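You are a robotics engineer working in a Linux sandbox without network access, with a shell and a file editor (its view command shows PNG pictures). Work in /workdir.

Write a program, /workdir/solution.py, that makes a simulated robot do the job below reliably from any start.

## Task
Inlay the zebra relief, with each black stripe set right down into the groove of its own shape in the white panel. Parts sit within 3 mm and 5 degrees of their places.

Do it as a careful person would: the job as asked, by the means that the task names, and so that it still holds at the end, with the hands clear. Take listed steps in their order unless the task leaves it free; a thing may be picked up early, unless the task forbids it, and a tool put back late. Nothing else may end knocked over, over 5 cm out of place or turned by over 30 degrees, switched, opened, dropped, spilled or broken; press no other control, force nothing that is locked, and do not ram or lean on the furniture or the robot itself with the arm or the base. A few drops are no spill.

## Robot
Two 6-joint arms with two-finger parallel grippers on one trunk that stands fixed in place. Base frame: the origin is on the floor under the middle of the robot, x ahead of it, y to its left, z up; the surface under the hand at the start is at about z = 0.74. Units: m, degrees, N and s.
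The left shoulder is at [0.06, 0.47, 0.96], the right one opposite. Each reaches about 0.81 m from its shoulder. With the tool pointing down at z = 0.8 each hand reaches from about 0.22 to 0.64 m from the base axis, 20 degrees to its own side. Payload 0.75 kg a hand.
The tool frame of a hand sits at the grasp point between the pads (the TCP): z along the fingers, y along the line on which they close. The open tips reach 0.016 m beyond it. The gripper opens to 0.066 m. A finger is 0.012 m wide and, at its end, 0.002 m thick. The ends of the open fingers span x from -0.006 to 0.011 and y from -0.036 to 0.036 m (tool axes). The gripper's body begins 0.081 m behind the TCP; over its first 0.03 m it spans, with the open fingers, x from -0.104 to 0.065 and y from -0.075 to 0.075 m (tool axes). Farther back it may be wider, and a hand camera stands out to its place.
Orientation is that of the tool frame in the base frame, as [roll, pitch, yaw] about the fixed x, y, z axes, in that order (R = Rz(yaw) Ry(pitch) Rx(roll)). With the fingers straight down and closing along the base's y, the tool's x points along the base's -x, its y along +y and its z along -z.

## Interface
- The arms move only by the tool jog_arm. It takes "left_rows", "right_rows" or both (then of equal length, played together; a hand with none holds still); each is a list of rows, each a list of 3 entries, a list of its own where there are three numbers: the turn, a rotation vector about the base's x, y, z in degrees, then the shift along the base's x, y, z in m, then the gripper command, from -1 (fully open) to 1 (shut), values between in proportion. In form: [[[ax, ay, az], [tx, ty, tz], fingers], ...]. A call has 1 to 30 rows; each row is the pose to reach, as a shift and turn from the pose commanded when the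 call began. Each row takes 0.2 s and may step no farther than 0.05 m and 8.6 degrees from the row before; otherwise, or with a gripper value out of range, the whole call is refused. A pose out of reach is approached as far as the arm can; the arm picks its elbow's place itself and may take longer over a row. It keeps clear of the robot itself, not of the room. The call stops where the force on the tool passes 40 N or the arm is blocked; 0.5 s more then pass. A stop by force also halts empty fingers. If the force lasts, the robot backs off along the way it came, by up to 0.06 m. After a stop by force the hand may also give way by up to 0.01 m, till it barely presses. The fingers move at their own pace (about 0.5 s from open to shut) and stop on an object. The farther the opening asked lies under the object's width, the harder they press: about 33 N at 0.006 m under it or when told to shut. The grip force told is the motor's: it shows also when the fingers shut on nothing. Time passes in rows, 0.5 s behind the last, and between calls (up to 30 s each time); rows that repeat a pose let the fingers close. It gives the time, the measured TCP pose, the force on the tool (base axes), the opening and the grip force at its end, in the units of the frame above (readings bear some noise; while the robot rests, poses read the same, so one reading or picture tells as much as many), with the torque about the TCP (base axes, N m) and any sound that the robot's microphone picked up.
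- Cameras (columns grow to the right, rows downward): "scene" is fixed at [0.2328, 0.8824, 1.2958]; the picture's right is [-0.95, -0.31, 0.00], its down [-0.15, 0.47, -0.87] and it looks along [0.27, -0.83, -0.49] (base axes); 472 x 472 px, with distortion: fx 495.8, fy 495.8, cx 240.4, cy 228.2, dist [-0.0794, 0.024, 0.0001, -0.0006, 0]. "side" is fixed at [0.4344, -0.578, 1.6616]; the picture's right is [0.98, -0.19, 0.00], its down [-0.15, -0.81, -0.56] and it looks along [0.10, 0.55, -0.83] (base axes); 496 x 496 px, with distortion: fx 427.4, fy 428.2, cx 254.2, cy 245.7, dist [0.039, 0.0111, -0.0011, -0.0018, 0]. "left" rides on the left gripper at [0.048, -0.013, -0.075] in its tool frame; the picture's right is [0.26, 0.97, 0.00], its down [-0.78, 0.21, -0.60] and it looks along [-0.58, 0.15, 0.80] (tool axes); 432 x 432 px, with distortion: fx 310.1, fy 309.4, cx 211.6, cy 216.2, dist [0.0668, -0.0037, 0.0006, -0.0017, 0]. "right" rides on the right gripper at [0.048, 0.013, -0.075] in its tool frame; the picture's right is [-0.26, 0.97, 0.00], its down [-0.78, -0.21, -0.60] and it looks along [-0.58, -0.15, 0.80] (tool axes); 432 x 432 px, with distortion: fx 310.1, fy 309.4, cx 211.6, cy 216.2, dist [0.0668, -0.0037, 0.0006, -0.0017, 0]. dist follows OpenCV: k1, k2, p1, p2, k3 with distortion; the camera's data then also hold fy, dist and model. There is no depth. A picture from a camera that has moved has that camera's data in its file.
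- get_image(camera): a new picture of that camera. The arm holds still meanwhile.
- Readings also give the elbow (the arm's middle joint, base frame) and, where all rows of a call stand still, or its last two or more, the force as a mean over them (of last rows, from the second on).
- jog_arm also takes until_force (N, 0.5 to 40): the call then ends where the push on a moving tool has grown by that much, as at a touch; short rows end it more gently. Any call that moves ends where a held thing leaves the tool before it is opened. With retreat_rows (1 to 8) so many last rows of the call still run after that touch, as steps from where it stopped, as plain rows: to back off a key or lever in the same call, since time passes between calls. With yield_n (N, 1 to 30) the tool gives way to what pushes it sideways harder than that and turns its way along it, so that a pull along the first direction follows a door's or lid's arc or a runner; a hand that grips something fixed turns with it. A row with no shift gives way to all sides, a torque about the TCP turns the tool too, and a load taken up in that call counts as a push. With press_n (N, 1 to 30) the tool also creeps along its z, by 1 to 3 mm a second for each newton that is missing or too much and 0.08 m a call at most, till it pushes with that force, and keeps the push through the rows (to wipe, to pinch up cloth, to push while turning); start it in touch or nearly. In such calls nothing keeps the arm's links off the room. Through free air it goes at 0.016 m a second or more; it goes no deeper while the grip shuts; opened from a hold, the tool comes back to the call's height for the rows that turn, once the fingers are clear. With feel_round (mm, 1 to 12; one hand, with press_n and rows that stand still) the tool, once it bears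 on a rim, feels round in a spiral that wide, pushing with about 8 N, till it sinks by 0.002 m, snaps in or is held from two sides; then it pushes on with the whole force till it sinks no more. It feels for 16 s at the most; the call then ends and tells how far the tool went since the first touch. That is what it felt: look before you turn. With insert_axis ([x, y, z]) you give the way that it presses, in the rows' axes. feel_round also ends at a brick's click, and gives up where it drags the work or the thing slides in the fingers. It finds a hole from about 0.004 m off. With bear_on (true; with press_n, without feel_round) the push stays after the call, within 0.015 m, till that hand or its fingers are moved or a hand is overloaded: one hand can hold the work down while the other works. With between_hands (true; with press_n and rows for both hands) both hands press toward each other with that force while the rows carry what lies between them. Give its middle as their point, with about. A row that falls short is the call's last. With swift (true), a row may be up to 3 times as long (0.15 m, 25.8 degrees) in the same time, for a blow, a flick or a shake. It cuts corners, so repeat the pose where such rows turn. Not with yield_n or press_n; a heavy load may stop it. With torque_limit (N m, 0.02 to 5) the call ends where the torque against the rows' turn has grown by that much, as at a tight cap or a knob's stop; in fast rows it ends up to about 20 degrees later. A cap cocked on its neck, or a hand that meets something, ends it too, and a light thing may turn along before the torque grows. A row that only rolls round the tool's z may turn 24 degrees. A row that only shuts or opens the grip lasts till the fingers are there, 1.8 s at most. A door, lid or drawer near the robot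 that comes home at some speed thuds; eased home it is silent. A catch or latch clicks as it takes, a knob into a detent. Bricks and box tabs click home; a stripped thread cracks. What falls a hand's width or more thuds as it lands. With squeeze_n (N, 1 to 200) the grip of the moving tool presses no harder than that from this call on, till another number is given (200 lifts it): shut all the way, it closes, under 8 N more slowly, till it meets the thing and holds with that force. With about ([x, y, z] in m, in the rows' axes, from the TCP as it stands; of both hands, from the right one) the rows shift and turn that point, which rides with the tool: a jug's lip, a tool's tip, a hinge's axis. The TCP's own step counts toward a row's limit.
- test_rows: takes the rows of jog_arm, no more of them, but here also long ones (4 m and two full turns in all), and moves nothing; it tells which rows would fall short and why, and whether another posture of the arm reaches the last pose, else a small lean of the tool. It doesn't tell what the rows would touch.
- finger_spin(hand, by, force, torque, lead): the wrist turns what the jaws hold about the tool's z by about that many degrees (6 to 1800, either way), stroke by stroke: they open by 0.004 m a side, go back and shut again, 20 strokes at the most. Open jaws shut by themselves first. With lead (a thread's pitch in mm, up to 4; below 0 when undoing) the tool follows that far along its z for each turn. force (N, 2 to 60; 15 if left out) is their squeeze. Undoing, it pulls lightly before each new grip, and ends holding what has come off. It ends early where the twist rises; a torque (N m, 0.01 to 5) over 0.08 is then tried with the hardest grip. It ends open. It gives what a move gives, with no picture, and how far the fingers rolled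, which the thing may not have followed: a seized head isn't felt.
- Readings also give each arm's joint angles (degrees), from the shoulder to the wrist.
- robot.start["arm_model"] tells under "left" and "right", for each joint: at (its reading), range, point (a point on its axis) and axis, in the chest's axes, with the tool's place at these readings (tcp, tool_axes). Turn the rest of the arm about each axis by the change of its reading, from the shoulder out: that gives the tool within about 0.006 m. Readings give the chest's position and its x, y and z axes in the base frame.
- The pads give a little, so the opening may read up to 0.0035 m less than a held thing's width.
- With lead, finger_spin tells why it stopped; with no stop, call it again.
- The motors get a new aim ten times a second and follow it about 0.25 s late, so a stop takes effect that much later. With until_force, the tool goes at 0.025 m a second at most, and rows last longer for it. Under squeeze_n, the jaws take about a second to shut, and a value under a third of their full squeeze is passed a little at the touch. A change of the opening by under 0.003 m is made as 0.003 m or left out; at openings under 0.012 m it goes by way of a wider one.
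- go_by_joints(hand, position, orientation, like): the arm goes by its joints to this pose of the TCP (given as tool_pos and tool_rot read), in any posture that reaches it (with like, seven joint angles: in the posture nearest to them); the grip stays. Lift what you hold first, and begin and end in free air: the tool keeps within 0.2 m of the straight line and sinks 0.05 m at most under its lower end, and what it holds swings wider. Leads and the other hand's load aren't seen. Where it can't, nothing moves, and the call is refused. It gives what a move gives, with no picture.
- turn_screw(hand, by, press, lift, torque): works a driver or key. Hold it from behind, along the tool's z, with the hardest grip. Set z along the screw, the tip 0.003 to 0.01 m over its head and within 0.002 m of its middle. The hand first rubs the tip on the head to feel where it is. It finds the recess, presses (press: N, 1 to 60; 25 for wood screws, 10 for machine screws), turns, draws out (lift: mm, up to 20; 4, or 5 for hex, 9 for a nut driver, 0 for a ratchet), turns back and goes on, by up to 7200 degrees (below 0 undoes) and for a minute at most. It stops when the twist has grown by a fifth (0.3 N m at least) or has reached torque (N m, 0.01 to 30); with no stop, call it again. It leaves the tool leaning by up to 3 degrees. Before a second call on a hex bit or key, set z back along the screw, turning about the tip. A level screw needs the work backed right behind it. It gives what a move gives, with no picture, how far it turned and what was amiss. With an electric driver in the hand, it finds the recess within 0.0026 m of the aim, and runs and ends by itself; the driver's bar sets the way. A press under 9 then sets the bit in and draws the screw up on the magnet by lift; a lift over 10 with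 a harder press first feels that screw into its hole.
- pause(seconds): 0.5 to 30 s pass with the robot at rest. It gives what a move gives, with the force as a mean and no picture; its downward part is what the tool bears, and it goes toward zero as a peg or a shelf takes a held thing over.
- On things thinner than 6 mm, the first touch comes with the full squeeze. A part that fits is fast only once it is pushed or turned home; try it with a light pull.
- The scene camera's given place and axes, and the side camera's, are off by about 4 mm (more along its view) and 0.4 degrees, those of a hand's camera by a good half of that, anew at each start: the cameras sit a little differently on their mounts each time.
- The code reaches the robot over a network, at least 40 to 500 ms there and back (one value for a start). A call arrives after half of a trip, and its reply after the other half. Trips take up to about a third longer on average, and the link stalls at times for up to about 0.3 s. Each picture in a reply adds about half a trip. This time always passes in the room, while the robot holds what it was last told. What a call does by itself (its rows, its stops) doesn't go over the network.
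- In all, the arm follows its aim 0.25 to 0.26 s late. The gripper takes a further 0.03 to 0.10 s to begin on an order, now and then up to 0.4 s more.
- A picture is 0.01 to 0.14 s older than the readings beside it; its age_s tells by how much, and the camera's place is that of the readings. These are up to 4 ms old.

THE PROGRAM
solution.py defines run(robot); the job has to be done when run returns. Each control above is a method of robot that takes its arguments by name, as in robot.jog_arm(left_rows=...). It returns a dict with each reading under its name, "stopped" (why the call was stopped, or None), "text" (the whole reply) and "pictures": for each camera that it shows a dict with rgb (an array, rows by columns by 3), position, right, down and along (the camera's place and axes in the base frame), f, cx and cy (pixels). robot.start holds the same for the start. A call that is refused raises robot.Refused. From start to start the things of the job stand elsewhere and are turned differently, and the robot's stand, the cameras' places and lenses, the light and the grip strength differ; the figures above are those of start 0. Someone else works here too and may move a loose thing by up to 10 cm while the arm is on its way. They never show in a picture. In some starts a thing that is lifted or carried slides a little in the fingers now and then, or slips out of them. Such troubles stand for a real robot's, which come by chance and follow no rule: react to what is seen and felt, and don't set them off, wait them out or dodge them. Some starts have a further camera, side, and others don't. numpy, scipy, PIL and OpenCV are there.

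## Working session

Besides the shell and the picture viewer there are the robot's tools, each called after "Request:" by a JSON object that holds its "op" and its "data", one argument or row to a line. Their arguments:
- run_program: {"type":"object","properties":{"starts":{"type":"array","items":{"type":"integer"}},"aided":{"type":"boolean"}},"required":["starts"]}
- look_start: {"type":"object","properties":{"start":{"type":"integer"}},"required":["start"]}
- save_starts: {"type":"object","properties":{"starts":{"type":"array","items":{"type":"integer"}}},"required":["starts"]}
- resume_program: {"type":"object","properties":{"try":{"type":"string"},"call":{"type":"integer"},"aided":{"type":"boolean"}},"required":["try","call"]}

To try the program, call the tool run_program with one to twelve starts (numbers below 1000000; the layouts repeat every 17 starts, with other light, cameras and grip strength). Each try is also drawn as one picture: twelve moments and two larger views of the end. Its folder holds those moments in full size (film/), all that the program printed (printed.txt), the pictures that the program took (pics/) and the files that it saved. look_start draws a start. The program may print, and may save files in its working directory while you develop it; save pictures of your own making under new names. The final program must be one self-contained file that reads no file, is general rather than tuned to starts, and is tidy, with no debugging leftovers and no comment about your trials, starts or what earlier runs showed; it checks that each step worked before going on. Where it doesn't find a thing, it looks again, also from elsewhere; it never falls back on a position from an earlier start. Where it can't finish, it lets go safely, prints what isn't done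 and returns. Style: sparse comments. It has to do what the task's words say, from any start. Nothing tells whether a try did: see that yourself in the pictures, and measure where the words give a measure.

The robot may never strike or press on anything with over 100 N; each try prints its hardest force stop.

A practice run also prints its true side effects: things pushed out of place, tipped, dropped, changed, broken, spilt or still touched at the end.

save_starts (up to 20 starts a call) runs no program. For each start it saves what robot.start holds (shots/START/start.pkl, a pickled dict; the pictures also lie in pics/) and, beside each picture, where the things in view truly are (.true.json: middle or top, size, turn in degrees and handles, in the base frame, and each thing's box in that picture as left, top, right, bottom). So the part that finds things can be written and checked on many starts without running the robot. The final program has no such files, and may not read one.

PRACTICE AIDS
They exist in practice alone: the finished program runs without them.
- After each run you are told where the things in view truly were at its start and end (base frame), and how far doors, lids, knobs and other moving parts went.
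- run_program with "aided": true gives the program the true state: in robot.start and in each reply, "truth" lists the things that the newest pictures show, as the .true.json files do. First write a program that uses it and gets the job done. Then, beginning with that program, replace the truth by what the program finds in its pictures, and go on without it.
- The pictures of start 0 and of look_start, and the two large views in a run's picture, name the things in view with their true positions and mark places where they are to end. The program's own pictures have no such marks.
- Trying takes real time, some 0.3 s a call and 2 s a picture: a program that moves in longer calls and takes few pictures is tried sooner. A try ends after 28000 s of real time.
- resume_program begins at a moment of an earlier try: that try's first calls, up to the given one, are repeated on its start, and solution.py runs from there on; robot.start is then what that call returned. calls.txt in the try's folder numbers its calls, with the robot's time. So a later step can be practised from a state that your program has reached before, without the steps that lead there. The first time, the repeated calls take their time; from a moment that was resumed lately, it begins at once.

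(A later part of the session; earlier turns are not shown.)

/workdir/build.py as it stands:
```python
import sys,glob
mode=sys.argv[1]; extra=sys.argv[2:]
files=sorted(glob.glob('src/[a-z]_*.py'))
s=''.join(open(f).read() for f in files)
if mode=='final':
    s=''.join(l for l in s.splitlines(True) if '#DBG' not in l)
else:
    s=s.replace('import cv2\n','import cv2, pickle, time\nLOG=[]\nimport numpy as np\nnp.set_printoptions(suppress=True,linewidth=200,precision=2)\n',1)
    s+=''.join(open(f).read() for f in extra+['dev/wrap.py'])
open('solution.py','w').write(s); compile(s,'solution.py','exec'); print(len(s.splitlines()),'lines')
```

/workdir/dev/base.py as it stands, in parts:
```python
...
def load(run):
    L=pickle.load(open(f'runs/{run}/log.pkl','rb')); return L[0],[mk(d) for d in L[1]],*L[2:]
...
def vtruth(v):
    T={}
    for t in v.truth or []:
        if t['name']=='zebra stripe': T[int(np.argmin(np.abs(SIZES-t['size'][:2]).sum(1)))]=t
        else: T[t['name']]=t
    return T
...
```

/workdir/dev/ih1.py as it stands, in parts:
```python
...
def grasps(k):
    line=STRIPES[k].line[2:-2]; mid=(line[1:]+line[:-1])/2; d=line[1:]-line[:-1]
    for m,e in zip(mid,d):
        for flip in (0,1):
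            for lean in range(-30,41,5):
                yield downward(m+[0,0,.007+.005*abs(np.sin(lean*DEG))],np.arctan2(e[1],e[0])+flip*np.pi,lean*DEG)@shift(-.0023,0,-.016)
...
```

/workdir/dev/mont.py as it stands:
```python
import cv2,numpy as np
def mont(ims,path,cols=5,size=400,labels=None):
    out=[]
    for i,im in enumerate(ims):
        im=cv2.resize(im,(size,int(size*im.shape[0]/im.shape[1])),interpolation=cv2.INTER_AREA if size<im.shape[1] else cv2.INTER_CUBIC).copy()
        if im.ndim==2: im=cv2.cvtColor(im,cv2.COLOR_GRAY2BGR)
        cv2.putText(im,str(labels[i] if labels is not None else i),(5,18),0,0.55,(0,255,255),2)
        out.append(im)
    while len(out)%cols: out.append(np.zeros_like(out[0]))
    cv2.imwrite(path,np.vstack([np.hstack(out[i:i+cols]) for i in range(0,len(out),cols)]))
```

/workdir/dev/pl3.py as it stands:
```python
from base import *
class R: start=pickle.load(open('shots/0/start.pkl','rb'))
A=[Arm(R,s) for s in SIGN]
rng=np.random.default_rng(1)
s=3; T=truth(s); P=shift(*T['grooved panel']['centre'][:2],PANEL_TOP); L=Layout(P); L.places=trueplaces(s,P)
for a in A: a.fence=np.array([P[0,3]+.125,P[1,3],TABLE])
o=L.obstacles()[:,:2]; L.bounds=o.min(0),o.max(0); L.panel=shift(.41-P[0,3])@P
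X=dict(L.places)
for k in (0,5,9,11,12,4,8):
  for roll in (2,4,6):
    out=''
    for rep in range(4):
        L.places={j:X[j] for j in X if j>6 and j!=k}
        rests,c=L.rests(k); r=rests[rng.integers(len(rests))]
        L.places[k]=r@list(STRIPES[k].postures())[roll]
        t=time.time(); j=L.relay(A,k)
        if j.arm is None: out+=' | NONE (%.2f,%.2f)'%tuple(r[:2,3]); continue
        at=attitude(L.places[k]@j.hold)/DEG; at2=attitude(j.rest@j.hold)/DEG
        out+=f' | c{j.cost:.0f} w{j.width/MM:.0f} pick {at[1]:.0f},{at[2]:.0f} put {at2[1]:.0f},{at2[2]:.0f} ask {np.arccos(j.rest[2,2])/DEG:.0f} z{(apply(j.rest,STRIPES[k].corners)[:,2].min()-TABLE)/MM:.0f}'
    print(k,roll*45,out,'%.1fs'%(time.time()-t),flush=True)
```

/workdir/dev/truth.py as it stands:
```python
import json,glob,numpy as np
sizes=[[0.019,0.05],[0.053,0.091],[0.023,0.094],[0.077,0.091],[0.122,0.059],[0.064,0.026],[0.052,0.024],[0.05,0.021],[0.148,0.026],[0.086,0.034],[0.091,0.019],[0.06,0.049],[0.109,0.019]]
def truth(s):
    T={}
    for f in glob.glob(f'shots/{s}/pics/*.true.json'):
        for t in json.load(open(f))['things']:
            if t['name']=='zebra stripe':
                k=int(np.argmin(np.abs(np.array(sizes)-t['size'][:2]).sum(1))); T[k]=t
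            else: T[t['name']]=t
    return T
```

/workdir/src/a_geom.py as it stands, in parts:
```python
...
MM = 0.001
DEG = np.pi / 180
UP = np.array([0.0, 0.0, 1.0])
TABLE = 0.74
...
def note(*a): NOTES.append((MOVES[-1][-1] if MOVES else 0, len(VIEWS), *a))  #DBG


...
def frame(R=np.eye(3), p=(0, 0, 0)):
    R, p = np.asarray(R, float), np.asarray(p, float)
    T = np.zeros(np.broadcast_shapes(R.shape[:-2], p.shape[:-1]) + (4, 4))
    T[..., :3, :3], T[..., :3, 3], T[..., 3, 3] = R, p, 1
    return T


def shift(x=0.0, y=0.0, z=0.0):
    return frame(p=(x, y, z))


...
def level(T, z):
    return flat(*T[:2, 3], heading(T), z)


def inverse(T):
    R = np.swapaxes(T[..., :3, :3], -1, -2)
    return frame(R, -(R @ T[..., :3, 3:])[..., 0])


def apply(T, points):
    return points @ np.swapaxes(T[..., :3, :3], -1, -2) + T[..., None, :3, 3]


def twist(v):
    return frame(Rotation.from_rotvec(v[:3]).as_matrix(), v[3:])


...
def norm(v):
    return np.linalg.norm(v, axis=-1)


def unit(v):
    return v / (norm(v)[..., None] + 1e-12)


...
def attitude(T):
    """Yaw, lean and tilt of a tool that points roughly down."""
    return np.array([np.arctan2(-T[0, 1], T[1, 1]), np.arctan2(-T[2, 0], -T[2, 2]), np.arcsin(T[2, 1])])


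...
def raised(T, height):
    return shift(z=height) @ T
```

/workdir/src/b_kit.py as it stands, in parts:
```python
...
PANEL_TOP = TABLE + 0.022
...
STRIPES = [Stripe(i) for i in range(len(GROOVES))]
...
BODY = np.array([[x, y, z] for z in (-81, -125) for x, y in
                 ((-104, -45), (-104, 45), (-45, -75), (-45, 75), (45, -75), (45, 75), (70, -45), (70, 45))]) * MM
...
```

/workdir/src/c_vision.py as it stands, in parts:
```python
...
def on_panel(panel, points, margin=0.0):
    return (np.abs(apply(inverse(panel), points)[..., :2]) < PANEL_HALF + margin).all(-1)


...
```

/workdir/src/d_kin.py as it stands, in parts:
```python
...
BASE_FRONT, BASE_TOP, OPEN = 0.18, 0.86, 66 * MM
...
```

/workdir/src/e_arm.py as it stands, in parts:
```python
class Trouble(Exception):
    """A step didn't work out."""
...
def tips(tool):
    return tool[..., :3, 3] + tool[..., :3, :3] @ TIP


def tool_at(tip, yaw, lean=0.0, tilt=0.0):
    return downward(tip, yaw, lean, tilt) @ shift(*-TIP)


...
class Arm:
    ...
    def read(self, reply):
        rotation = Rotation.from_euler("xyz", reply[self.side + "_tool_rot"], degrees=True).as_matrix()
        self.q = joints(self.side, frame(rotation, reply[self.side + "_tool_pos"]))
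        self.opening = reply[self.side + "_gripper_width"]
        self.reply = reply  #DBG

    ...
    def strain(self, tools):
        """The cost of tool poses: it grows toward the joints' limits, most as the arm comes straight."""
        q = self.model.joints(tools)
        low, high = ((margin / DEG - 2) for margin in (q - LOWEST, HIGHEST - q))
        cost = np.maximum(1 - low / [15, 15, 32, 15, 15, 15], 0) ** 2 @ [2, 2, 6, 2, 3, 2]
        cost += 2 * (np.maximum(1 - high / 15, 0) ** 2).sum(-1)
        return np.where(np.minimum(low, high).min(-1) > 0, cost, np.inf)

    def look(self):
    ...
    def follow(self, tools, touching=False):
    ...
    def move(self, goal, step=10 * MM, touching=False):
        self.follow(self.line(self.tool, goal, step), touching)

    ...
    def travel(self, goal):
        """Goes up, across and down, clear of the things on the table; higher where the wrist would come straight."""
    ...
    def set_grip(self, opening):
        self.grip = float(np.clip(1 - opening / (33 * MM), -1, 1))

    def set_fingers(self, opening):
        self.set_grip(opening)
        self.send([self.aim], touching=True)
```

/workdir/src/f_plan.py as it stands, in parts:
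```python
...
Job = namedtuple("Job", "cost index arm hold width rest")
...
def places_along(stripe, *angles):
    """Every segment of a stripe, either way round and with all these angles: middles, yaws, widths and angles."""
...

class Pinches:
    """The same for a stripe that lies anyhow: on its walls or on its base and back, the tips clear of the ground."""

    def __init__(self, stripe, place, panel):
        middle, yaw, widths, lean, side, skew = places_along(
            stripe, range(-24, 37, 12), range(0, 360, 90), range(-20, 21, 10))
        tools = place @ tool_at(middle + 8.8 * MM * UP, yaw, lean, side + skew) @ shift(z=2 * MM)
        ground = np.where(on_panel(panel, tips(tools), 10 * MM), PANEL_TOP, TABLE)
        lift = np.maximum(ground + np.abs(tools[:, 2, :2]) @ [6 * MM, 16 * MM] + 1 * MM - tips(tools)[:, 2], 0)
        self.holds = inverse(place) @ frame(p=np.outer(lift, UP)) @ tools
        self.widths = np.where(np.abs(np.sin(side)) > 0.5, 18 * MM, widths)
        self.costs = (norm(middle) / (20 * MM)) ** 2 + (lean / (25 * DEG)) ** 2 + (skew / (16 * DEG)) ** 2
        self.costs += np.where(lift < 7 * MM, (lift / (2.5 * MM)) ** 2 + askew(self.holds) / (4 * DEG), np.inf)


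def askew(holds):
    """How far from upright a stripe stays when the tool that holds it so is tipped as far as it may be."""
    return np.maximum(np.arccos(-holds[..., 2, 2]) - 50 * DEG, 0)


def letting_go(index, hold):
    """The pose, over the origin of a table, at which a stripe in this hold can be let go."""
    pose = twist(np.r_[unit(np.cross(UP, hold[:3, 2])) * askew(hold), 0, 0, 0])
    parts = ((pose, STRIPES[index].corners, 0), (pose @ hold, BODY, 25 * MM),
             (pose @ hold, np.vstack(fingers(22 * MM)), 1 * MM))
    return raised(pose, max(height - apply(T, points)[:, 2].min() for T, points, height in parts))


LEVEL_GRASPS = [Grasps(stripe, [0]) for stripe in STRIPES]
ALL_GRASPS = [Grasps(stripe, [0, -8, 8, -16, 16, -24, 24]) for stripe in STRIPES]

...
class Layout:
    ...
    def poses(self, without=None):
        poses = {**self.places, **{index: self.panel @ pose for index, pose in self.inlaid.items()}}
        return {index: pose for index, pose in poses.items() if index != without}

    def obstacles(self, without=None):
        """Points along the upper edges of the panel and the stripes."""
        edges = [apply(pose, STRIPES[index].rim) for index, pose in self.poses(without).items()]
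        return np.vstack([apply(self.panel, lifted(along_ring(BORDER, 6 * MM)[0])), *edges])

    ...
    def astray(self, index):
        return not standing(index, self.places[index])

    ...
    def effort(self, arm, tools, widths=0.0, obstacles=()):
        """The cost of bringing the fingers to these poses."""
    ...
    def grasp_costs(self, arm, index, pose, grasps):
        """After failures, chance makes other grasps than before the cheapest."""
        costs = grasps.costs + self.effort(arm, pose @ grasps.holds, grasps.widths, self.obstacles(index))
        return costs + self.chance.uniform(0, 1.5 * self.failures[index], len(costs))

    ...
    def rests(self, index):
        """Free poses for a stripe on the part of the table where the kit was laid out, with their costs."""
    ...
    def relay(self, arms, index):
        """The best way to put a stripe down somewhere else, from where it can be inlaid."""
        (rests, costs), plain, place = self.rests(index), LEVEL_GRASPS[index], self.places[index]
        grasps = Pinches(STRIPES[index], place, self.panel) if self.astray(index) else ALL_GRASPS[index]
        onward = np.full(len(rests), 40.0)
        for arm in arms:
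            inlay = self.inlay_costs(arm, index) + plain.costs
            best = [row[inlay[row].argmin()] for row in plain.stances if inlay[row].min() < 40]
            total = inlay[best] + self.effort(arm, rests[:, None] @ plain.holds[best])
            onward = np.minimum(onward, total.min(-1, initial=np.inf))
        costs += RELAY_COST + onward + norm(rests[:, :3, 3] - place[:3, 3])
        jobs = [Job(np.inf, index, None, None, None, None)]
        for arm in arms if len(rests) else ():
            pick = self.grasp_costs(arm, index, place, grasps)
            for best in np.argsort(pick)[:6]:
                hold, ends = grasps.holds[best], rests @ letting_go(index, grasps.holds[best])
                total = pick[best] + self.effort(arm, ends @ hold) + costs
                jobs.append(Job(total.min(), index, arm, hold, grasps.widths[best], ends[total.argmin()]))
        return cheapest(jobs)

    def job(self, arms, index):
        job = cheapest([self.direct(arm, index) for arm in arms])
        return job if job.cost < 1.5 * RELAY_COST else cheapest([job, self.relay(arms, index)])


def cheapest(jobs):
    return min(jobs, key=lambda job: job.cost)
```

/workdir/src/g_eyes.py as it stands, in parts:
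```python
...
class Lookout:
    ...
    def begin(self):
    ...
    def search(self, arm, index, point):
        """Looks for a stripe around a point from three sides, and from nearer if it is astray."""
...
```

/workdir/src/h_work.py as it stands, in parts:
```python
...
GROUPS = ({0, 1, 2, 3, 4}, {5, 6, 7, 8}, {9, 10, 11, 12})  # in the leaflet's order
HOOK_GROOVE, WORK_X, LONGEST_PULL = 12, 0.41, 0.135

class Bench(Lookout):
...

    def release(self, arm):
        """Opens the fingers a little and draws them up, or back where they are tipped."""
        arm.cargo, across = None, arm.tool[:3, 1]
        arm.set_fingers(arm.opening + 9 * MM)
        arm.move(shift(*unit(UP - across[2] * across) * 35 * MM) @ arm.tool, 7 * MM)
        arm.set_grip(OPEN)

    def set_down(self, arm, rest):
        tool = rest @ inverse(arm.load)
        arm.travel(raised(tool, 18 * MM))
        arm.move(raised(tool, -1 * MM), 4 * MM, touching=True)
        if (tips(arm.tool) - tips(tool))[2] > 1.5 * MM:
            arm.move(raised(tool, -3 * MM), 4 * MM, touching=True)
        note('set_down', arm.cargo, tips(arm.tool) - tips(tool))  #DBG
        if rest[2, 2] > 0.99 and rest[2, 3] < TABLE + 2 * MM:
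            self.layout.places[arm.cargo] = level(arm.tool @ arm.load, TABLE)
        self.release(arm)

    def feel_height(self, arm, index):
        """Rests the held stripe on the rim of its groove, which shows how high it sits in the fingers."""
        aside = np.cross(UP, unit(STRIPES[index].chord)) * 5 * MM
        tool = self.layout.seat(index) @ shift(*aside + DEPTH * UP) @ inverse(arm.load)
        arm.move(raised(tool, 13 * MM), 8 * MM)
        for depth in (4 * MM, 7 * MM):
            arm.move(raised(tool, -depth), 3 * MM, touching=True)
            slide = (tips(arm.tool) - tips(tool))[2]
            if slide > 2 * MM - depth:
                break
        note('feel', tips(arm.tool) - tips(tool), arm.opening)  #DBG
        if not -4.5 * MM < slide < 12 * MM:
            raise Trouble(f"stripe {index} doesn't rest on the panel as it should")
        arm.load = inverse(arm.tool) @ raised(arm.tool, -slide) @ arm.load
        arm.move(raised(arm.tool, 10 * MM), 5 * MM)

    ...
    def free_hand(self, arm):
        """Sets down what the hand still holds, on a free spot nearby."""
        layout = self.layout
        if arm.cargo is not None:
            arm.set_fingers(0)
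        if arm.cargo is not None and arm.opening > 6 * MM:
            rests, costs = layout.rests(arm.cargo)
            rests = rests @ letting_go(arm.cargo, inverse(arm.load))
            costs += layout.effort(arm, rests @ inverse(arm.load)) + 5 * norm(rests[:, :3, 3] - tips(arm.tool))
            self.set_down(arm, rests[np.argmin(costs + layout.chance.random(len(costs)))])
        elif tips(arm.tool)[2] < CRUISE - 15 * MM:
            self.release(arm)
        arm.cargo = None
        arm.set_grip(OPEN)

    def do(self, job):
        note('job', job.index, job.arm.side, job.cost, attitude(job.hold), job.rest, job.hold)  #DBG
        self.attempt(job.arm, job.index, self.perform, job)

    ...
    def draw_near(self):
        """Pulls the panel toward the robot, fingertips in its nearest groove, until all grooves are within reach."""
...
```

```bash
cd /workdir; python - <<'E'
p='src/f_plan.py'; s=open(p).read()
a=s.index('class Pinches'); b=s.index('LEVEL_GRASPS =')
s=s[:a]+'''class Pinches:
    """The same for a stripe that lies anyhow: on its walls or on its base and back, the tips clear of the ground."""

    def __init__(self, stripe, place, panel):
        middle, yaw, widths, lean, side = places_along(stripe, range(-24, 37, 12), range(0, 360, 90))
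        tools = place @ tool_at(middle + 8.8 * MM * UP, yaw, lean, side) @ shift(z=2 * MM)
        ground = np.where(on_panel(panel, tips(tools), 10 * MM), PANEL_TOP, TABLE)
        lift = np.maximum(ground + np.abs(tools[:, 2, :2]) @ [6 * MM, 16 * MM] + 1 * MM - tips(tools)[:, 2], 0)
        self.holds = inverse(place) @ frame(p=np.outer(lift, UP)) @ tools
        self.widths = np.where(np.abs(np.sin(side)) > 0.5, 18 * MM, widths)
        self.costs = (norm(middle) / (20 * MM)) ** 2 + (lean / (15 * DEG)) ** 2
        self.costs += np.where(lift < 7 * MM, (lift / (2.5 * MM)) ** 2, np.inf)


def lettings_go(index, hold):
    """The poses over a table's origin, rolled about its chord, at which a stripe in this hold can be let go."""
    stripe = STRIPES[index]
    for roll in np.array([0, 45, -45, 90, -90, 135, -135, 180]) * DEG:
        pose = twist(np.r_[unit(stripe.chord) * roll, 0, 0, 0])
        if (pose @ hold)[2, 2] < -0.55:
            yield raised(pose, -apply(pose, stripe.corners)[:, 2].min())


def sweep(tools):
    """For tools that are tipped to roll a stripe over, the level way toward the gripper's body; else none."""
    across = tools[..., :3, 1]
    return unit(across * [1, 1, 0]) * -np.sign(across[..., 2:]) * (np.abs(across[..., 2:]) > 0.55)


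'''+s[b:]
a=s.index("        jobs = [Job(np.inf"); b=s.index("    def job(self")
s=s[:a]+'''        jobs = [Job(np.inf, index, None, None, None, None)]
        for arm in arms if len(rests) else ():
            pick = self.grasp_costs(arm, index, place, grasps)
            for best in np.argsort(pick)[:6]:
                cost, rest = self.best_rest(arm, index, grasps.holds[best], rests, costs)
                jobs.append(Job(pick[best] + cost, index, arm, grasps.holds[best], grasps.widths[best], rest))
        return cheapest(jobs)

    def best_rest(self, arm, index, hold, rests, costs):
        """The cost and the pose of the best way to let go of a stripe at one of these rests, as upright as may be."""
        ends = np.array([rests @ pose for pose in lettings_go(index, hold)])
        total = costs + np.arccos(np.clip(ends[..., 2, 2], -1, 1)) / (3 * DEG)
        for cost, tools in zip(total, ends @ hold):
            ways = sweep(tools)
            cost += self.effort(arm, tools)
            if ways.any():
                cost += self.effort(arm, frame(p=ways * 35 * MM) @ tools, np.full(len(tools), 0.03), self.obstacles(index))
        return total.min(), ends.reshape(-1, 4, 4)[total.argmin()]

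'''+s[b:]
open(p,'w').write(s)
p='src/h_work.py'; s=open(p).read()
a=s.index("    def release(self"); b=s.index("    def feel_height")
s=s[:a]+'''    def release(self, arm):
        """Opens the fingers a little and draws them up; tipped ones sweep sideways, which rolls the stripe over."""
        arm.cargo, tool = None, arm.tool
        if sweep(tool).any():
            arm.set_grip(arm.opening + VAR['open'] * MM)
            arm.follow([shift(*(sweep(tool) * way + UP * rise) * MM) @ tool for way, rise in VAR['path']])
        else:
            arm.set_fingers(arm.opening + 9 * MM)
            arm.move(raised(tool, 35 * MM), 7 * MM)
        arm.set_grip(OPEN)

    def set_down(self, arm, rest):
        tool = rest @ inverse(arm.load)
        tool = shift(*sweep(tool) * -10 * MM) @ tool
        arm.travel(raised(tool, 18 * MM))
        for depth in (1 * MM, 3 * MM, 5 * MM) if sweep(tool).any() else (1 * MM, 3 * MM):
            arm.move(raised(tool, -depth), 4 * MM, touching=True)
            note('set_down', arm.cargo, tips(arm.tool) - tips(tool))  #DBG
            if not sweep(tool).any() and (tips(arm.tool) - tips(tool))[2] < 1.5 * MM:
                break
            if sweep(tool).any() and (tips(arm.tool) - tips(tool))[2] > 2 * MM - depth:
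                break
        if VAR['look']: arm.look(); note('down', arm.cargo)  #DBG
        if rest[2, 2] > 0.99:
            self.layout.places[arm.cargo] = level(arm.tool @ arm.load, TABLE)
        self.release(arm)

'''+s[b:]
s=s.replace('''            rests = rests @ letting_go(arm.cargo, inverse(arm.load))
            costs += layout.effort(arm, rests @ inverse(arm.load)) + 5 * norm(rests[:, :3, 3] - tips(arm.tool))
            self.set_down(arm, rests[np.argmin(costs + layout.chance.random(len(costs)))])
''','''            costs += 5 * norm(rests[:, :3, 3] - tips(arm.tool)) + layout.chance.random(len(costs))
            self.set_down(arm, layout.best_rest(arm, arm.cargo, inverse(arm.load), rests, costs)[1])
''')
s=s.replace("HOOK_GROOVE, WORK_X","VAR = dict(open=10, path=((20, 0), (42, 2), (55, 25)), look=False)\nHOOK_GROOVE, WORK_X",1)
open(p,'w').write(s)
p='src/a_geom.py'; s=open(p).read()
s=s.replace("np.arcsin(T[2, 1])])","np.arctan2(T[2, 1], norm(T[:2, 1]))])")
open(p,'w').write(s)
E
python - <<'E'
import sys; sys.path.insert(0,'/workdir/dev')
import os; os.chdir('/workdir')
from base import *
T=tool_at(np.zeros(3),0.3,0,45*DEG); print(sweep(T), -T[:3,2]); T=tool_at(np.zeros(3),0.3,0,-45*DEG); print(sweep(T), -T[:3,2])
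E
python dev/pl3.py
```

```text
[ 0.3  -0.96 -0.  ] [ 0.21 -0.68  0.71]
[-0.3   0.96 -0.  ] [-0.21  0.68  0.71]
0 90  | c42 w18 pick 38,-0 put 38,-0 ask 90 z0 | c22 w18 pick 4,0 put 4,45 ask 45 z0 | c37 w18 pick 34,0 put 34,0 ask 90 z0 | c35 w18 pick 26,-0 put 26,-0 ask 90 z0 1.7s
0 180  | c60 w13 pick 0,-0 put -8,44 ask 135 z0 | c52 w13 pick 0,-0 put 8,-44 ask 135 z0 | c69 w15 pick 36,-0 put 12,39 ask 135 z0 | c55 w10 pick -24,-0 put -3,41 ask 135 z0 1.4s
0 270  | c39 w18 pick -8,-0 put -8,0 ask 90 z0 | c33 w18 pick 4,-0 put 4,45 ask 45 z0 | c35 w18 pick -29,0 put -29,-0 ask 90 z0 | c23 w18 pick -4,0 put -4,-45 ask 45 z0 1.6s
5 90  | c37 w18 pick 10,-0 put 10,-0 ask 90 z0 | NONE (0.65,-0.04) | c26 w18 pick -2,-0 put -2,-45 ask 45 z0 | c38 w18 pick 10,-0 put 10,-0 ask 90 z0 1.2s
5 180  | NONE (0.61,-0.02) | c60 w10 pick -24,-0 put 4,-37 ask 135 z0 | c55 w12 pick 0,-0 put 10,-44 ask 135 z0 | c53 w12 pick -12,-0 put -2,-44 ask 135 z0 1.3s
5 270  | c30 w18 pick -14,0 put -14,-45 ask 45 z0 | NONE (0.63,0.08) | NONE (0.65,0.04) | c45 w18 pick 45,0 put 45,-0 ask 90 z0 1.0s
9 90  | c21 w18 pick 1,0 put 1,45 ask 45 z0 | c20 w18 pick 1,-0 put 1,45 ask 45 z0 | c28 w18 pick 10,0 put 10,45 ask 45 z0 | c34 w18 pick -22,-0 put -22,-0 ask 90 z0 1.7s
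9 180  | c56 w14 pick 0,-0 put 1,45 ask 135 z0 | c56 w14 pick 0,-0 put 1,45 ask 135 z0 | c51 w13 pick -12,-0 put 9,41 ask 135 z0 | c56 w14 pick 0,-0 put 1,45 ask 135 z0 1.9s
9 270  | c45 w18 pick 34,-0 put 34,0 ask 90 z0 | c22 w18 pick 1,-0 put 1,45 ask 45 z0 | c22 w18 pick 1,-0 put 1,45 ask 45 z0 | c27 w18 pick 7,0 put 7,-45 ask 45 z0 1.9s
11 90  | NONE (0.67,-0.08) | c22 w18 pick 7,0 put 7,45 ask 45 z0 | c34 w18 pick -27,0 put -27,0 ask 90 z0 | c21 w18 pick 7,-0 put 7,45 ask 45 z0 2.3s
11 180  | c51 w13 pick -12,-0 put 3,-43 ask 135 z0 | c51 w12 pick -12,-0 put 13,-39 ask 135 z0 | c51 w12 pick -12,-0 put 13,-39 ask 135 z0 | c51 w12 pick 12,-0 put -13,39 ask 135 z0 2.5s
11 270  | c34 w18 pick 27,0 put 27,-0 ask 90 z0 | c22 w18 pick 7,-0 put 7,45 ask 45 z0 | c25 w18 pick 7,-0 put 7,45 ask 45 z0 | NONE (0.69,-0.02) 2.1s
12 90  | NONE (0.63,-0.12) | c46 w18 pick 37,0 put 37,0 ask 90 z0 | c24 w18 pick 5,0 put 5,45 ask 45 z0 | c27 w18 pick -5,0 put -5,45 ask 45 z0 1.5s
12 180  | c53 w12 pick 0,-0 put 5,45 ask 135 z0 | c72 w11 pick -24,-0 put -24,-0 ask 180 z0 | c54 w13 pick 12,-0 put 4,-44 ask 135 z0 | c54 w12 pick 0,-0 put 5,45 ask 135 z0 1.7s
12 270  | c29 w18 pick 8,-0 put 8,45 ask 45 z0 | c24 w18 pick 5,-0 put 5,45 ask 45 z0 | c24 w18 pick 5,-0 put 5,45 ask 45 z0 | c38 w18 pick 32,-0 put 32,0 ask 90 z0 1.7s
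4 90  | c24 w18 pick -18,-0 put -18,-45 ask 45 z0 | c39 w18 pick 39,-0 put 39,-0 ask 90 z0 | c25 w18 pick 10,-0 put 10,-45 ask 45 z0 | c25 w18 pick 10,-0 put 10,-45 ask 45 z0 1.2s
4 180  | c60 w12 pick -24,-0 put -14,-44 ask 135 z0 | c56 w13 pick -24,-0 put 1,-39 ask 135 z0 | c54 w13 pick 0,-0 put 20,-41 ask 135 z0 | NONE (0.63,0.04) 1.0s
4 270  | c28 w18 pick 2,-0 put 2,45 ask 45 z0 | c38 w18 pick 22,0 put 22,-0 ask 90 z0 | NONE (0.63,0.02) | c41 w18 pick 34,0 put 34,-0 ask 90 z0 1.1s
8 90  | c22 w18 pick -1,-0 put -1,-45 ask 45 z0 | c23 w18 pick -1,-0 put -1,-45 ask 45 z0 | c23 w18 pick -1,-0 put -1,-45 ask 45 z0 | c24 w18 pick 13,-0 put 13,45 ask 45 z0 1.4s
8 180  | c57 w12 pick 12,-0 put 14,45 ask 135 z0 | c54 w13 pick 0,-0 put 1,45 ask 135 z0 | c53 w13 pick 0,-0 put -1,-45 ask 135 z0 | c51 w13 pick 0,-0 put 1,45 ask 135 z0 1.2s
8 270  | c38 w18 pick -11,-0 put -11,0 ask 90 z0 | c39 w18 pick -23,-0 put -23,0 ask 90 z0 | c44 w18 pick 34,0 put 34,-0 ask 90 z0 | c38 w18 pick -11,-0 put -11,0 ask 90 z0 1.3s
```

```bash
cd /workdir; python - <<'E'
p='src/f_plan.py'; s=open(p).read()
s=s.replace("self.costs = (norm(middle) / (20 * MM)) ** 2 + (lean / (15 * DEG)) ** 2","self.costs = (norm(middle) / (20 * MM)) ** 2 + np.minimum((lean / (6 * DEG)) ** 2, 15)")
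s=s.replace('''        jobs = [Job(np.inf, index, None, None, None, None)]
''','''        if self.astray(index):
            yaws = np.arctan2(*(rests[:, :2, :2] @ STRIPES[index].chord[:2]).T[::-1])
            costs += 3 * np.min([arm.strain(tool_at(rests[:, :3, 3], yaws + flip))
                                 for arm in arms for flip in (0, np.pi)], 0).clip(0, 10)
        jobs = [Job(np.inf, index, None, None, None, None)]
''')
open(p,'w').write(s)
E
python dev/pl3.py | cut -c1-200 | head -9
cat > dev/x8.py <<'E'
VARS = [dict(open=10, path=((20, 0), (42, 2), (55, 25)), look=True), dict(open=10, path=((11, 0), (22, 0), (33, 0), (44, 3), (50, 25)), look=True),
        dict(open=10, path=((35, 0), (65, 4), (70, 30)), look=True)]
def experiment(robot):
    b = Bench(robot); b.begin(); L = b.layout; rng = np.random.default_rng(int(robot.start['left_tool_pos'][0] * 1e4))
    b.draw_near(); count = 0
    for trial in range(12):
        free = [i for i in L.places if not L.astray(i) and i in (7, 10, 12, 9, 6, 8, 0)]
        jobs = [j for j in (cheapest([L.relay([a], i) for a in b.arms]) for i in rng.permutation(free)[:3]) if j.cost < 20]
        if not jobs: break
        job = min(jobs, key=lambda j: abs(attitude(j.hold)[1]) + .3 * (j.index not in (7, 10, 12))); arm, index = job.arm, int(job.index)
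        try:
            b.pick(job); VAR.update(VARS[0])
            rests, costs = L.rests(index); best = None; hold = inverse(arm.load)
            for way in (1, -1):
                pose = twist(np.r_[unit(STRIPES[index].chord) * way * 45 * DEG, 0, 0, 0]); pose = raised(pose, -apply(pose, STRIPES[index].corners)[:, 2].min())
                pose = raised(pose, max(0, 0.025 - apply(pose @ hold, BODY)[:, 2].min()))
                c = costs + L.effort(arm, rests @ pose @ hold) + 3 * rng.random(len(costs)) + 30 * np.maximum(rests[:, 0, 3] - 0.5, 0)
                if best is None or c.min() < best[0]: best = c.min(), rests[c.argmin()] @ pose
            if not np.isfinite(best[0]): raise Trouble('no topple')
            b.set_down(arm, best[1])
            note('toppled', index, trial)
            b.search(arm, index, tips(arm.tool))
            for _ in range(4):
                L.failures.clear()
                if index not in L.places or not L.astray(index): break
                job = L.relay(b.arms, index)
                if not np.isfinite(job.cost): break
                VAR.update(VARS[count % 3]); note('var', count % 3); count += 1
                b.do(job)
        except Trouble as t:
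            note('trouble', index, str(t)); p = tips(arm.tool); b.free_hand(arm)
            if index not in L.poses(): b.search(arm, index, p)
E
cat > dev/ri1.py <<'E'
from base import *
for run in sys.argv[1:]:
    _,V,N,M=load(run); print(run); last=None
    for n in N:
        t,v,kind=n[:3]
        def tr(k,m=3):
            for w in V[max(v-m,0):v][::-1]:
                T=vtruth(w)
                if k in T: return T[k]['tilt'],T[k]['centre']
            return '?',None
        if kind=='toppled': print(f'\n{t:.0f} TOPPLED',n[3],end='')
        if kind=='var': print(f'\n   {t:.0f} v{v} var',n[3],end='')
        if kind=='fallen' and last!='fallen': f=n[4]; print(f' => {tr(n[3])[0]} (seen {f and round(np.arccos(f[2][2,2])/DEG)})',end='')
        if kind=='job': print(f' job {n[3]}{n[4][0]} c{n[5]:.0f} ask%.0f'%(np.arccos(min(n[7][2,2],1))/DEG) if n[7] is not None else '',end='')
        if kind=='shut': print(' shut %.1f'%(n[4]/MM),end='')
        if kind=='set_down': print(' set%.1f'%(n[4][2]/MM),end='')
        if kind=='down': print(' down tilt',tr(n[3],1)[0],end='')
        if kind in('trouble',): print(' !',n[4][:50],end='')
        last=kind
    print()
E
python build.py dbg dev/x8.py
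```

```text
0 90  | c43 w18 pick -26,0 put -26,0 ask 90 z0 | c22 w18 pick 8,-0 put 8,-45 ask 45 z0 | c41 w18 pick 34,0 put 34,0 ask 90 z0 | c29 w18 pick -8,0 put -8,45 ask 45 z0 1.8s
0 180  | c60 w13 pick 0,-0 put -8,44 ask 135 z0 | c52 w13 pick 0,-0 put 8,-44 ask 135 z0 | c78 w15 pick 36,-0 put 12,39 ask 135 z0 | c63 w10 pick -12,-0 put 9,41 ask 135 z0 1.4s
0 270  | c39 w18 pick -8,-0 put -8,0 ask 90 z0 | c39 w18 pick -8,-0 put -8,0 ask 90 z0 | c36 w18 pick -22,0 put -22,-0 ask 90 z0 | c34 w18 pick 8,0 put 8,-0 ask 90 z0 1.8s
5 90  | c37 w18 pick 10,-0 put 10,-0 ask 90 z0 | NONE (0.65,-0.04) | c38 w18 pick 10,-0 put 10,-0 ask 90 z0 | c38 w18 pick 10,-0 put 10,-0 ask 90 z0 1.3s
5 180  | NONE (0.61,-0.02) | c71 w10 pick 36,-0 put 8,37 ask 135 z0 | c55 w12 pick 0,-0 put 10,-44 ask 135 z0 | c54 w12 pick 0,-0 put 10,-44 ask 135 z0 1.2s
5 270  | c30 w18 pick -14,0 put -14,-45 ask 45 z0 | NONE (0.63,0.08) | NONE (0.65,0.04) | c48 w18 pick 45,0 put 45,-0 ask 90 z0 1.0s
9 90  | c21 w18 pick 1,0 put 1,45 ask 45 z0 | c20 w18 pick 1,-0 put 1,45 ask 45 z0 | c26 w18 pick 1,0 put 1,45 ask 45 z0 | c34 w18 pick -22,-0 put -22,-0 ask 90 z0 1.7s
9 180  | c56 w14 pick 0,-0 put 1,45 ask 135 z0 | c56 w14 pick 0,-0 put 1,45 ask 135 z0 | c53 w11 pick 0,-0 put 7,-45 ask 135 z0 | c56 w14 pick 0,-0 put 1,45 ask 135 z0 1.5s
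9 270  | c48 w18 pick 34,-0 put 34,0 ask 90 z0 | c22 w18 pick 1,-0 put 1,45 ask 45 z0 | c22 w18 pick 1,-0 put 1,45 ask 45 z0 | c27 w18 pick 7,0 put 7,-45 ask 45 z0 1.7s
1595 lines
```

Request:
{"op": "run_program", "data": {
  "starts": [120,122],
  "aided": true
}}

```text
start 120: the program ran to its end; ended at 117 s after 65 calls; force stops 0; side effects: zb stripe7 is still touched; zb stripe5 is still touched; picture: runs/018_start120/film.png
truly, at the start (base frame, m): zebra stripe middle [0.487, 0.313, 0.749], turned 107.0 degrees; zebra stripe middle [0.386, 0.347, 0.749], turned 17.0 degrees; zebra stripe middle [0.468, -0.214, 0.749], turned -3.0 degrees; zebra stripe middle [0.465, 0.438, 0.749], turned -37.0 degrees; zebra stripe middle [0.272, -0.106, 0.749], turned 99.0 degrees; zebra stripe middle [0.423, -0.284, 0.749], turned 89.0 degrees; zebra stripe middle [0.559, -0.36, 0.749], turned 160.0 degrees; zebra stripe middle [0.259, 0.305, 0.749], turned 97.0 degrees; zebra stripe middle [0.281, 0.45, 0.749], turned 99.0 degrees; zebra stripe middle [0.347, 0.466, 0.749], turned 84.0 degrees; zebra stripe middle [0.385, -0.114, 0.749], turned -79.0 degrees; zebra stripe middle [0.521, -0.103, 0.749], turned -51.0 degrees; zebra stripe middle [0.34, -0.247, 0.749], turned 63.0 degrees; grooved panel middle [0.442, 0.105, 0.751], turned -90.0 degrees; zebra leaflet middle [0.689, 0.151, 0.873], turned -87.0 degrees
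truly, at the end (base frame, m): zebra stripe middle [0.487, 0.313, 0.749], turned 107.0 degrees; zebra stripe middle [0.386, 0.347, 0.749], turned 17.0 degrees; zebra stripe middle [0.468, -0.214, 0.749], turned -3.0 degrees; zebra stripe middle [0.465, 0.438, 0.749], turned -37.0 degrees; zebra stripe middle [0.272, -0.106, 0.749], turned 99.0 degrees; zebra stripe middle [0.423, -0.284, 0.749], turned 89.0 degrees; zebra stripe middle [0.324, -0.179, 0.747], turned 41.0 degrees; zebra stripe middle [0.259, 0.305, 0.749], turned 97.0 degrees; zebra stripe middle [0.281, 0.45, 0.749], turned 99.0 degrees; zebra stripe middle [0.347, 0.466, 0.749], turned 84.0 degrees; zebra stripe middle [0.385, -0.114, 0.749], turned -79.0 degrees; zebra stripe middle [0.521, -0.103, 0.749], turned -51.0 degrees; zebra stripe middle [0.34, -0.247, 0.749], turned 63.0 degrees; small petal ring middle [0.332, -0.45, 0.744], turned -90.0 degrees; wide petal ring middle [0.417, -0.445, 0.744], turned -90.0 degrees; flower heart middle [0.262, -0.455, 0.747], turned -90.0 degrees
Traceback (most recent call last):
  File "solution.py", line 1575, in experiment
    b.set_down(arm, best[1])
    ~~~~~~~~~~^^^^^^^^^^^^^^
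  File "solution.py", line 1333, in set_down
    self.release(arm)
    ~~~~~~~~~~~~^^^^^
  File "solution.py", line 1313, in release
    arm.follow([shift(*(sweep(tool) * way + UP * rise) * MM) @ tool for way, rise in VAR['path']])
    ~~~~~~~~~~^^^^^^^^^^^^^^^^^^^^^^^^^^^^^^^^^^^^^^^^^^^^^^^^^^^^^^^^^^^^^^^^^^^^^^^^^^^^^^^^^^^^
  File "solution.py", line 766, in follow
    self.send(aims + aims[-1:], touching)
    ~~~~~~~~~^^^^^^^^^^^^^^^^^^^^^^^^^^^^
  File "solution.py", line 753, in send
    raise Trouble(f"the {self.side} arm was stopped: {reply['stopped'] or 'out of reach'}")
<run_path>.Trouble: the right arm was stopped: out of reach

During handling of the above exception, another exception occurred:

Traceback (most recent call last):
  File "solution.py", line 1592, in run
    try: _run(robot)
         ~~~~^^^^^^^
  File "solution.py", line 1586, in experiment
    note('trouble', index, str(t)); p = tips(arm.tool); b.free_hand(arm)
                                                        ~~~~~~~~~~~^^^^^
  File "solution.py", line 1420, in free_hand
    self.release(arm)
    ~~~~~~~~~~~~^^^^^
  File "solution.py", line 1313, in release
    arm.follow([shift(*(sweep(tool) * way + UP * rise) * MM) @ tool for way, rise in VAR['path']])
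    ~~~~~~~~~~^^^^^^^^^^^^^^^^^^^^^^^^^^^^^^^^^^^^^^^^^^^^^^^^^^^^^^^^^^^^^^^^^^^^^^^^^^^^^^^^^^^^
  File "solution.py", line 766, in follow
    self.send(aims + aims[-1:], touching)
    ~~~~~~~~~^^^^^^^^^^^^^^^^^^^^^^^^^^^^
  File "solution.py", line 753, in send
    raise Trouble(f"the {self.side} arm was stopped: {reply['stopped'] or 'out of reach'}")
<run_path>.Trouble: the right arm was stopped: out of reach

start 122: the program ran to its end; ended at 1319 s after 638 calls; force stops 0; side effects: none; picture: runs/018_start122/film.png
truly, at the start (base frame, m): zebra stripe middle [0.533, 0.255, 0.749], turned -103.0 degrees; zebra stripe middle [0.436, 0.297, 0.749], turned 17.0 degrees; zebra stripe middle [0.523, -0.242, 0.749], turned -8.0 degrees; zebra stripe middle [0.536, 0.354, 0.749], turned -42.0 degrees; zebra stripe middle [0.313, -0.197, 0.749], turned 92.0 degrees; zebra stripe middle [0.426, -0.344, 0.749], turned 86.0 degrees; zebra stripe middle [0.595, -0.197, 0.749], turned -68.0 degrees; zebra stripe middle [0.379, 0.322, 0.749], turned 74.0 degrees; zebra stripe middle [0.29, 0.286, 0.749], turned 77.0 degrees; zebra stripe middle [0.394, 0.441, 0.749], turned 86.0 degrees; zebra stripe middle [0.436, -0.191, 0.749], turned -82.0 degrees; zebra stripe middle [0.685, -0.163, 0.749], turned 24.0 degrees; zebra stripe middle [0.377, -0.196, 0.749], turned 85.0 degrees; grooved panel middle [0.492, 0.055, 0.751], turned -90.0 degrees; zebra leaflet middle [0.727, 0.117, 0.873], turned -90.0 degrees
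truly, at the end (base frame, m): zebra stripe middle [0.469, 0.417, 0.749], turned 89.0 degrees; zebra stripe middle [0.436, 0.297, 0.749], turned 17.0 degrees; zebra stripe middle [0.523, -0.242, 0.749], turned -8.0 degrees; zebra stripe middle [0.536, 0.354, 0.749], turned -42.0 degrees; zebra stripe middle [0.313, -0.197, 0.749], turned 92.0 degrees; zebra stripe middle [0.426, -0.344, 0.749], turned 86.0 degrees; zebra stripe middle [0.595, -0.197, 0.749], turned -68.0 degrees; zebra stripe middle [0.374, 0.258, 0.746], turned 15.0 degrees; zebra stripe middle [0.351, 0.356, 0.749], turned 121.0 degrees; zebra stripe middle [0.406, 0.444, 0.749], turned 92.0 degrees; zebra stripe middle [0.343, -0.269, 0.747], turned 27.0 degrees; zebra stripe middle [0.685, -0.163, 0.749], turned 24.0 degrees; zebra stripe middle [0.492, -0.241, 0.747], turned -93.0 degrees; flower heart middle [0.312, -0.505, 0.747], turned -90.0 degrees; small petal ring middle [0.382, -0.5, 0.744], turned -90.0 degrees; flower heart middle [0.312, -0.585, 0.747], turned -90.0 degrees
Traceback (most recent call last):
  File "solution.py", line 1577, in experiment
    b.search(arm, index, tips(arm.tool))
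    ~~~~~~~~^^^^^^^^^^^^^^^^^^^^^^^^^^^^
  File "solution.py", line 1156, in search
    views = [self.look_from(arm, arm.vantage(point, distance, self.bearing(arm, point) + np.array(yaws) * DEG))
             ~~~~~~~~~~~~~~^^^^^^^^^^^^^^^^^^^^^^^^^^^^^^^^^^^^^^^^^^^^^^^^^^^^^^^^^^^^^^^^^^^^^^^^^^^^^^^^^^^^
  File "solution.py", line 1062, in look_from
    arm.travel(tool)
    ~~~~~~~~~~^^^^^^
  File "solution.py", line 811, in travel
    self.follow([*rise, *across, *fall])
    ~~~~~~~~~~~^^^^^^^^^^^^^^^^^^^^^^^^^
  File "solution.py", line 766, in follow
    self.send(aims + aims[-1:], touching)
    ~~~~~~~~~^^^^^^^^^^^^^^^^^^^^^^^^^^^^
  File "solution.py", line 753, in send
    raise Trouble(f"the {self.side} arm was stopped: {reply['stopped'] or 'out of reach'}")
<run_path>.Trouble: the left arm was stopped: out of reach

During handling of the above exception, another exception occurred:

Traceback (most recent call last):
  File "solution.py", line 1592, in run
    try: _run(robot)
         ~~~~^^^^^^^
  File "solution.py", line 1586, in experiment
    note('trouble', index, str(t)); p = tips(arm.tool); b.free_hand(arm)
                                                        ~~~~~~~~~~~^^^^^
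  File "solution.py", line 1420, in free_hand
    self.release(arm)
    ~~~~~~~~~~~~^^^^^
  File "solution.py", line 1313, in release
    arm.follow([shift(*(sweep(tool) * way + UP * rise) * MM) @ tool for way, rise in VAR['path']])
    ~~~~~~~~~~^^^^^^^^^^^^^^^^^^^^^^^^^^^^^^^^^^^^^^^^^^^^^^^^^^^^^^^^^^^^^^^^^^^^^^^^^^^^^^^^^^^^
  File "solution.py", line 766, in follow
    self.send(aims + aims[-1:], touching)
    ~~~~~~~~~^^^^^^^^^^^^^^^^^^^^^^^^^^^^
  File "solution.py", line 753, in send
    raise Trouble(f"the {self.side} arm was stopped: {reply['stopped'] or 'out of reach'}")
<run_path>.Trouble: the left arm was stopped: out of reach
```

```bash
cd /workdir; python dev/ri1.py 018_start120 018_start122 | cut -c1-170
```

```text
018_start120
 shut 13.4 set0.5 set0.5 down tilt 45 ! the right arm was stopped: out of reach
018_start122
 ! stripe 12 isn't where it was => 0 (seen 1) shut 13.7 set-1.6 set-2.1 set-2.2 down tilt 45
162 TOPPLED 7 => 90 (seen 85)
   189 v38 var 0 job 7l c22 ask45 shut 17.3 set-0.1 set-0.7 down tilt 45 => 90 (seen 88)
   249 v45 var 1 job 7l c23 ask45 shut 17.3 set-0.0 set-0.3 down tilt 46 => 90 (seen 91)
   297 v52 var 2 job 7l c22 ask45 shut 17.3 set-0.1 set-1.6 set-1.9 down tilt 45 => 90 (seen 88)
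   360 v59 var 0 job 7l c23 ask45 shut 17.3 set0.7 set-0.0 down tilt 46 => 90 (seen 89) shut 11.9 set1.3 down tilt 46
440 TOPPLED 10 => 0 (seen 1) shut 13.3 set-0.7 set-0.9 down tilt 44
484 TOPPLED 0 => 90 (seen 88)
   506 v79 var 1 job 0l c22 ask45 shut 17.3 set-0.1 set-0.2 down tilt 45 => 0 (seen 1) shut 11.9 set1.5 down tilt 45
562 TOPPLED 10 => 0 (seen 0) shut 12.2 set-0.4 set-2.1 set-3.3 down tilt 44
602 TOPPLED 12 => 90 (seen 82)
   627 v96 var 2 job 12r c25 ask45 shut 17.6 set-0.4 set-0.8 down tilt 54 => 90 (seen 94)
   674 v103 var 0 job 12r c25 ask45 shut 18.0 set-1.3 set-1.7 set-2.0 down tilt 56 => 90 (seen 80)
   738 v110 var 1 job 12r c25 ask45 shut 17.3 set1.5 down tilt 56 => 90 (seen 79)
   804 v117 var 2 job 12r c25 ask45 shut 16.9 set-0.7 set-0.9 down tilt 49 => 90 (seen 91) shut 11.9 set-2.0 set-3.0 set-5.1 down tilt 45
892 TOPPLED 10 => 90 (seen 81)
   918 v132 var 0 job 10r c24 ask45 shut 17.6 set-1.2 set-1.4 set-1.9 down tilt 53 => 90 (seen 96)
   966 v139 var 1 job 10r c23 ask45 shut 17.3 set0.2 set-1.4 set-1.7 down tilt 47 => 90 (seen 87)
   1021 v146 var 2 job 10r c22 ask45 shut 17.3 set-0.7 set-1.4 set-2.1 down tilt 47 => 90 (seen 85)
   1064 v153 var 0 job 10r c22 ask45 shut 17.3 set-1.5 set-1.8 set-2.0 down tilt 46 => 90 (seen 86) shut 14.0 set0.2 set0.1 down tilt 44
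1135 TOPPLED 0 => 90 (seen 88)
   1160 v168 var 1 job 0l c22 ask45 shut 17.3 set-0.1 set-0.4 down tilt 45 => 0 (seen 1) shut 12.6 set-1.0 set-1.1 set-1.2 down tilt 45
1212 TOPPLED 8 => 0 (seen 1) shut 12.6 set-0.4 set-0.8 down tilt 45
1241 TOPPLED 8 => 0 (seen 1) shut 13.0 set0.2 set-0.9 down tilt 44
1278 TOPPLED 8 => 0 (seen 0) shut 12.6 set-0.1 set-0.9 down tilt 44
1316 TOPPLED 8 ! the left arm was stopped: out of reach
```

```bash
cd /workdir; cat > dev/ri2.py <<'E'
from base import *
for run in sys.argv[1:]:
    _,V,N,M=load(run)
    for i,n in enumerate(N):
        if n[2]=='STOP': print(n[0],n[3:])
        if n[2]=='down':
            f=[m for m in N[i:] if m[2]=='fallen']
            if not f or not f[0][4]: continue
            v=V[n[1]-1]; w=sweep(v.tool); T=f[0][4][2]; k=n[3]; c=apply(T,STRIPES[k].corners).mean(0)-tips(v.tool)
            var=[m for m in N[:i] if m[2] in('var','toppled','job')]
            print(f'{n[0]:.0f} v{n[1]} s{k} tipz {(tips(v.tool)[2]-TABLE)/MM:.1f} moved {c@w/MM:.0f} up.w {T[:3,2]@w:.2f} upz {T[2,2]:.2f}', 'RIGHTING' if var and var[-1][2]=='job' else '')
E
python dev/ri2.py 018_start120 018_start122
```

```text
114.5 (None, ["right hand out of reach, approached as far as the arm can: row 1 (row 1: the arm would meet the robot's body; short by 0.004 m and 1.0 degrees)"])
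115.8 (None, ["right hand out of reach, approached as far as the arm can: row 1 (row 1: the arm would meet the robot's body; short by 0.021 m and 1.0 degrees)"])
116.6 (None, ["right hand out of reach, approached as far as the arm can: row 1 (row 1: the arm would meet the robot's body; short by 0.022 m and 1.0 degrees)"])
160 v32 s7 tipz 11.1 moved 15 up.w 0.98 upz 0.08 
216 v39 s7 tipz 10.5 moved -12 up.w -1.00 upz 0.03 RIGHTING
270 v46 s7 tipz 10.9 moved -9 up.w -1.00 upz -0.02 RIGHTING
331 v53 s7 tipz 10.4 moved -11 up.w -1.00 upz 0.03 RIGHTING
382 v60 s7 tipz 11.1 moved -11 up.w -1.00 upz 0.02 RIGHTING
438 v68 s10 tipz 16.8 moved -3 up.w 0.02 upz 1.00 RIGHTING
483 v73 s0 tipz 12.4 moved 17 up.w 0.98 upz 0.04 
525 v80 s0 tipz 12.5 moved 5 up.w -0.01 upz 1.00 RIGHTING
561 v85 s10 tipz 16.8 moved -4 up.w 0.01 upz 1.00 RIGHTING
601 v90 s12 tipz 10.7 moved 13 up.w 0.98 upz 0.14 
648 v97 s12 tipz 11.0 moved -7 up.w -1.00 upz -0.06 RIGHTING
708 v104 s12 tipz 10.2 moved -7 up.w -0.98 upz 0.18 RIGHTING
770 v111 s12 tipz 14.4 moved -4 up.w -0.98 upz 0.19 RIGHTING
836 v118 s12 tipz 11.7 moved -6 up.w -1.00 upz -0.02 RIGHTING
890 v126 s10 tipz 10.1 moved 13 up.w 0.94 upz 0.16 RIGHTING
939 v133 s10 tipz 9.7 moved -11 up.w -0.99 upz -0.10 RIGHTING
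993 v140 s10 tipz 10.8 moved -12 up.w -1.00 upz 0.05 RIGHTING
1041 v147 s10 tipz 10.6 moved -10 up.w -1.00 upz 0.08 RIGHTING
1084 v154 s10 tipz 11.2 moved -14 up.w -1.00 upz 0.08 RIGHTING
1134 v162 s0 tipz 13.1 moved 18 up.w 0.98 upz 0.04 RIGHTING
1177 v169 s0 tipz 13.4 moved 6 up.w -0.00 upz 1.00 RIGHTING
1210 v174 s8 tipz 16.3 moved 1 up.w 0.01 upz 1.00 RIGHTING
1240 v179 s8 tipz 16.5 moved 7 up.w 0.01 upz 1.00 
1276 v184 s8 tipz 16.3 moved 4 up.w -0.00 upz 1.00 
1317.8 (None, ["left hand out of reach, approached as far as the arm can: row 1 (row 1: the arm would meet the robot's body; short by 0.012 m and 0.0 degrees)"])
1318.5 (None, ["left hand out of reach, approached as far as the arm can: row 1 (row 1: the arm would meet the robot's body; short by 0.021 m and 1.0 degrees)"])
```

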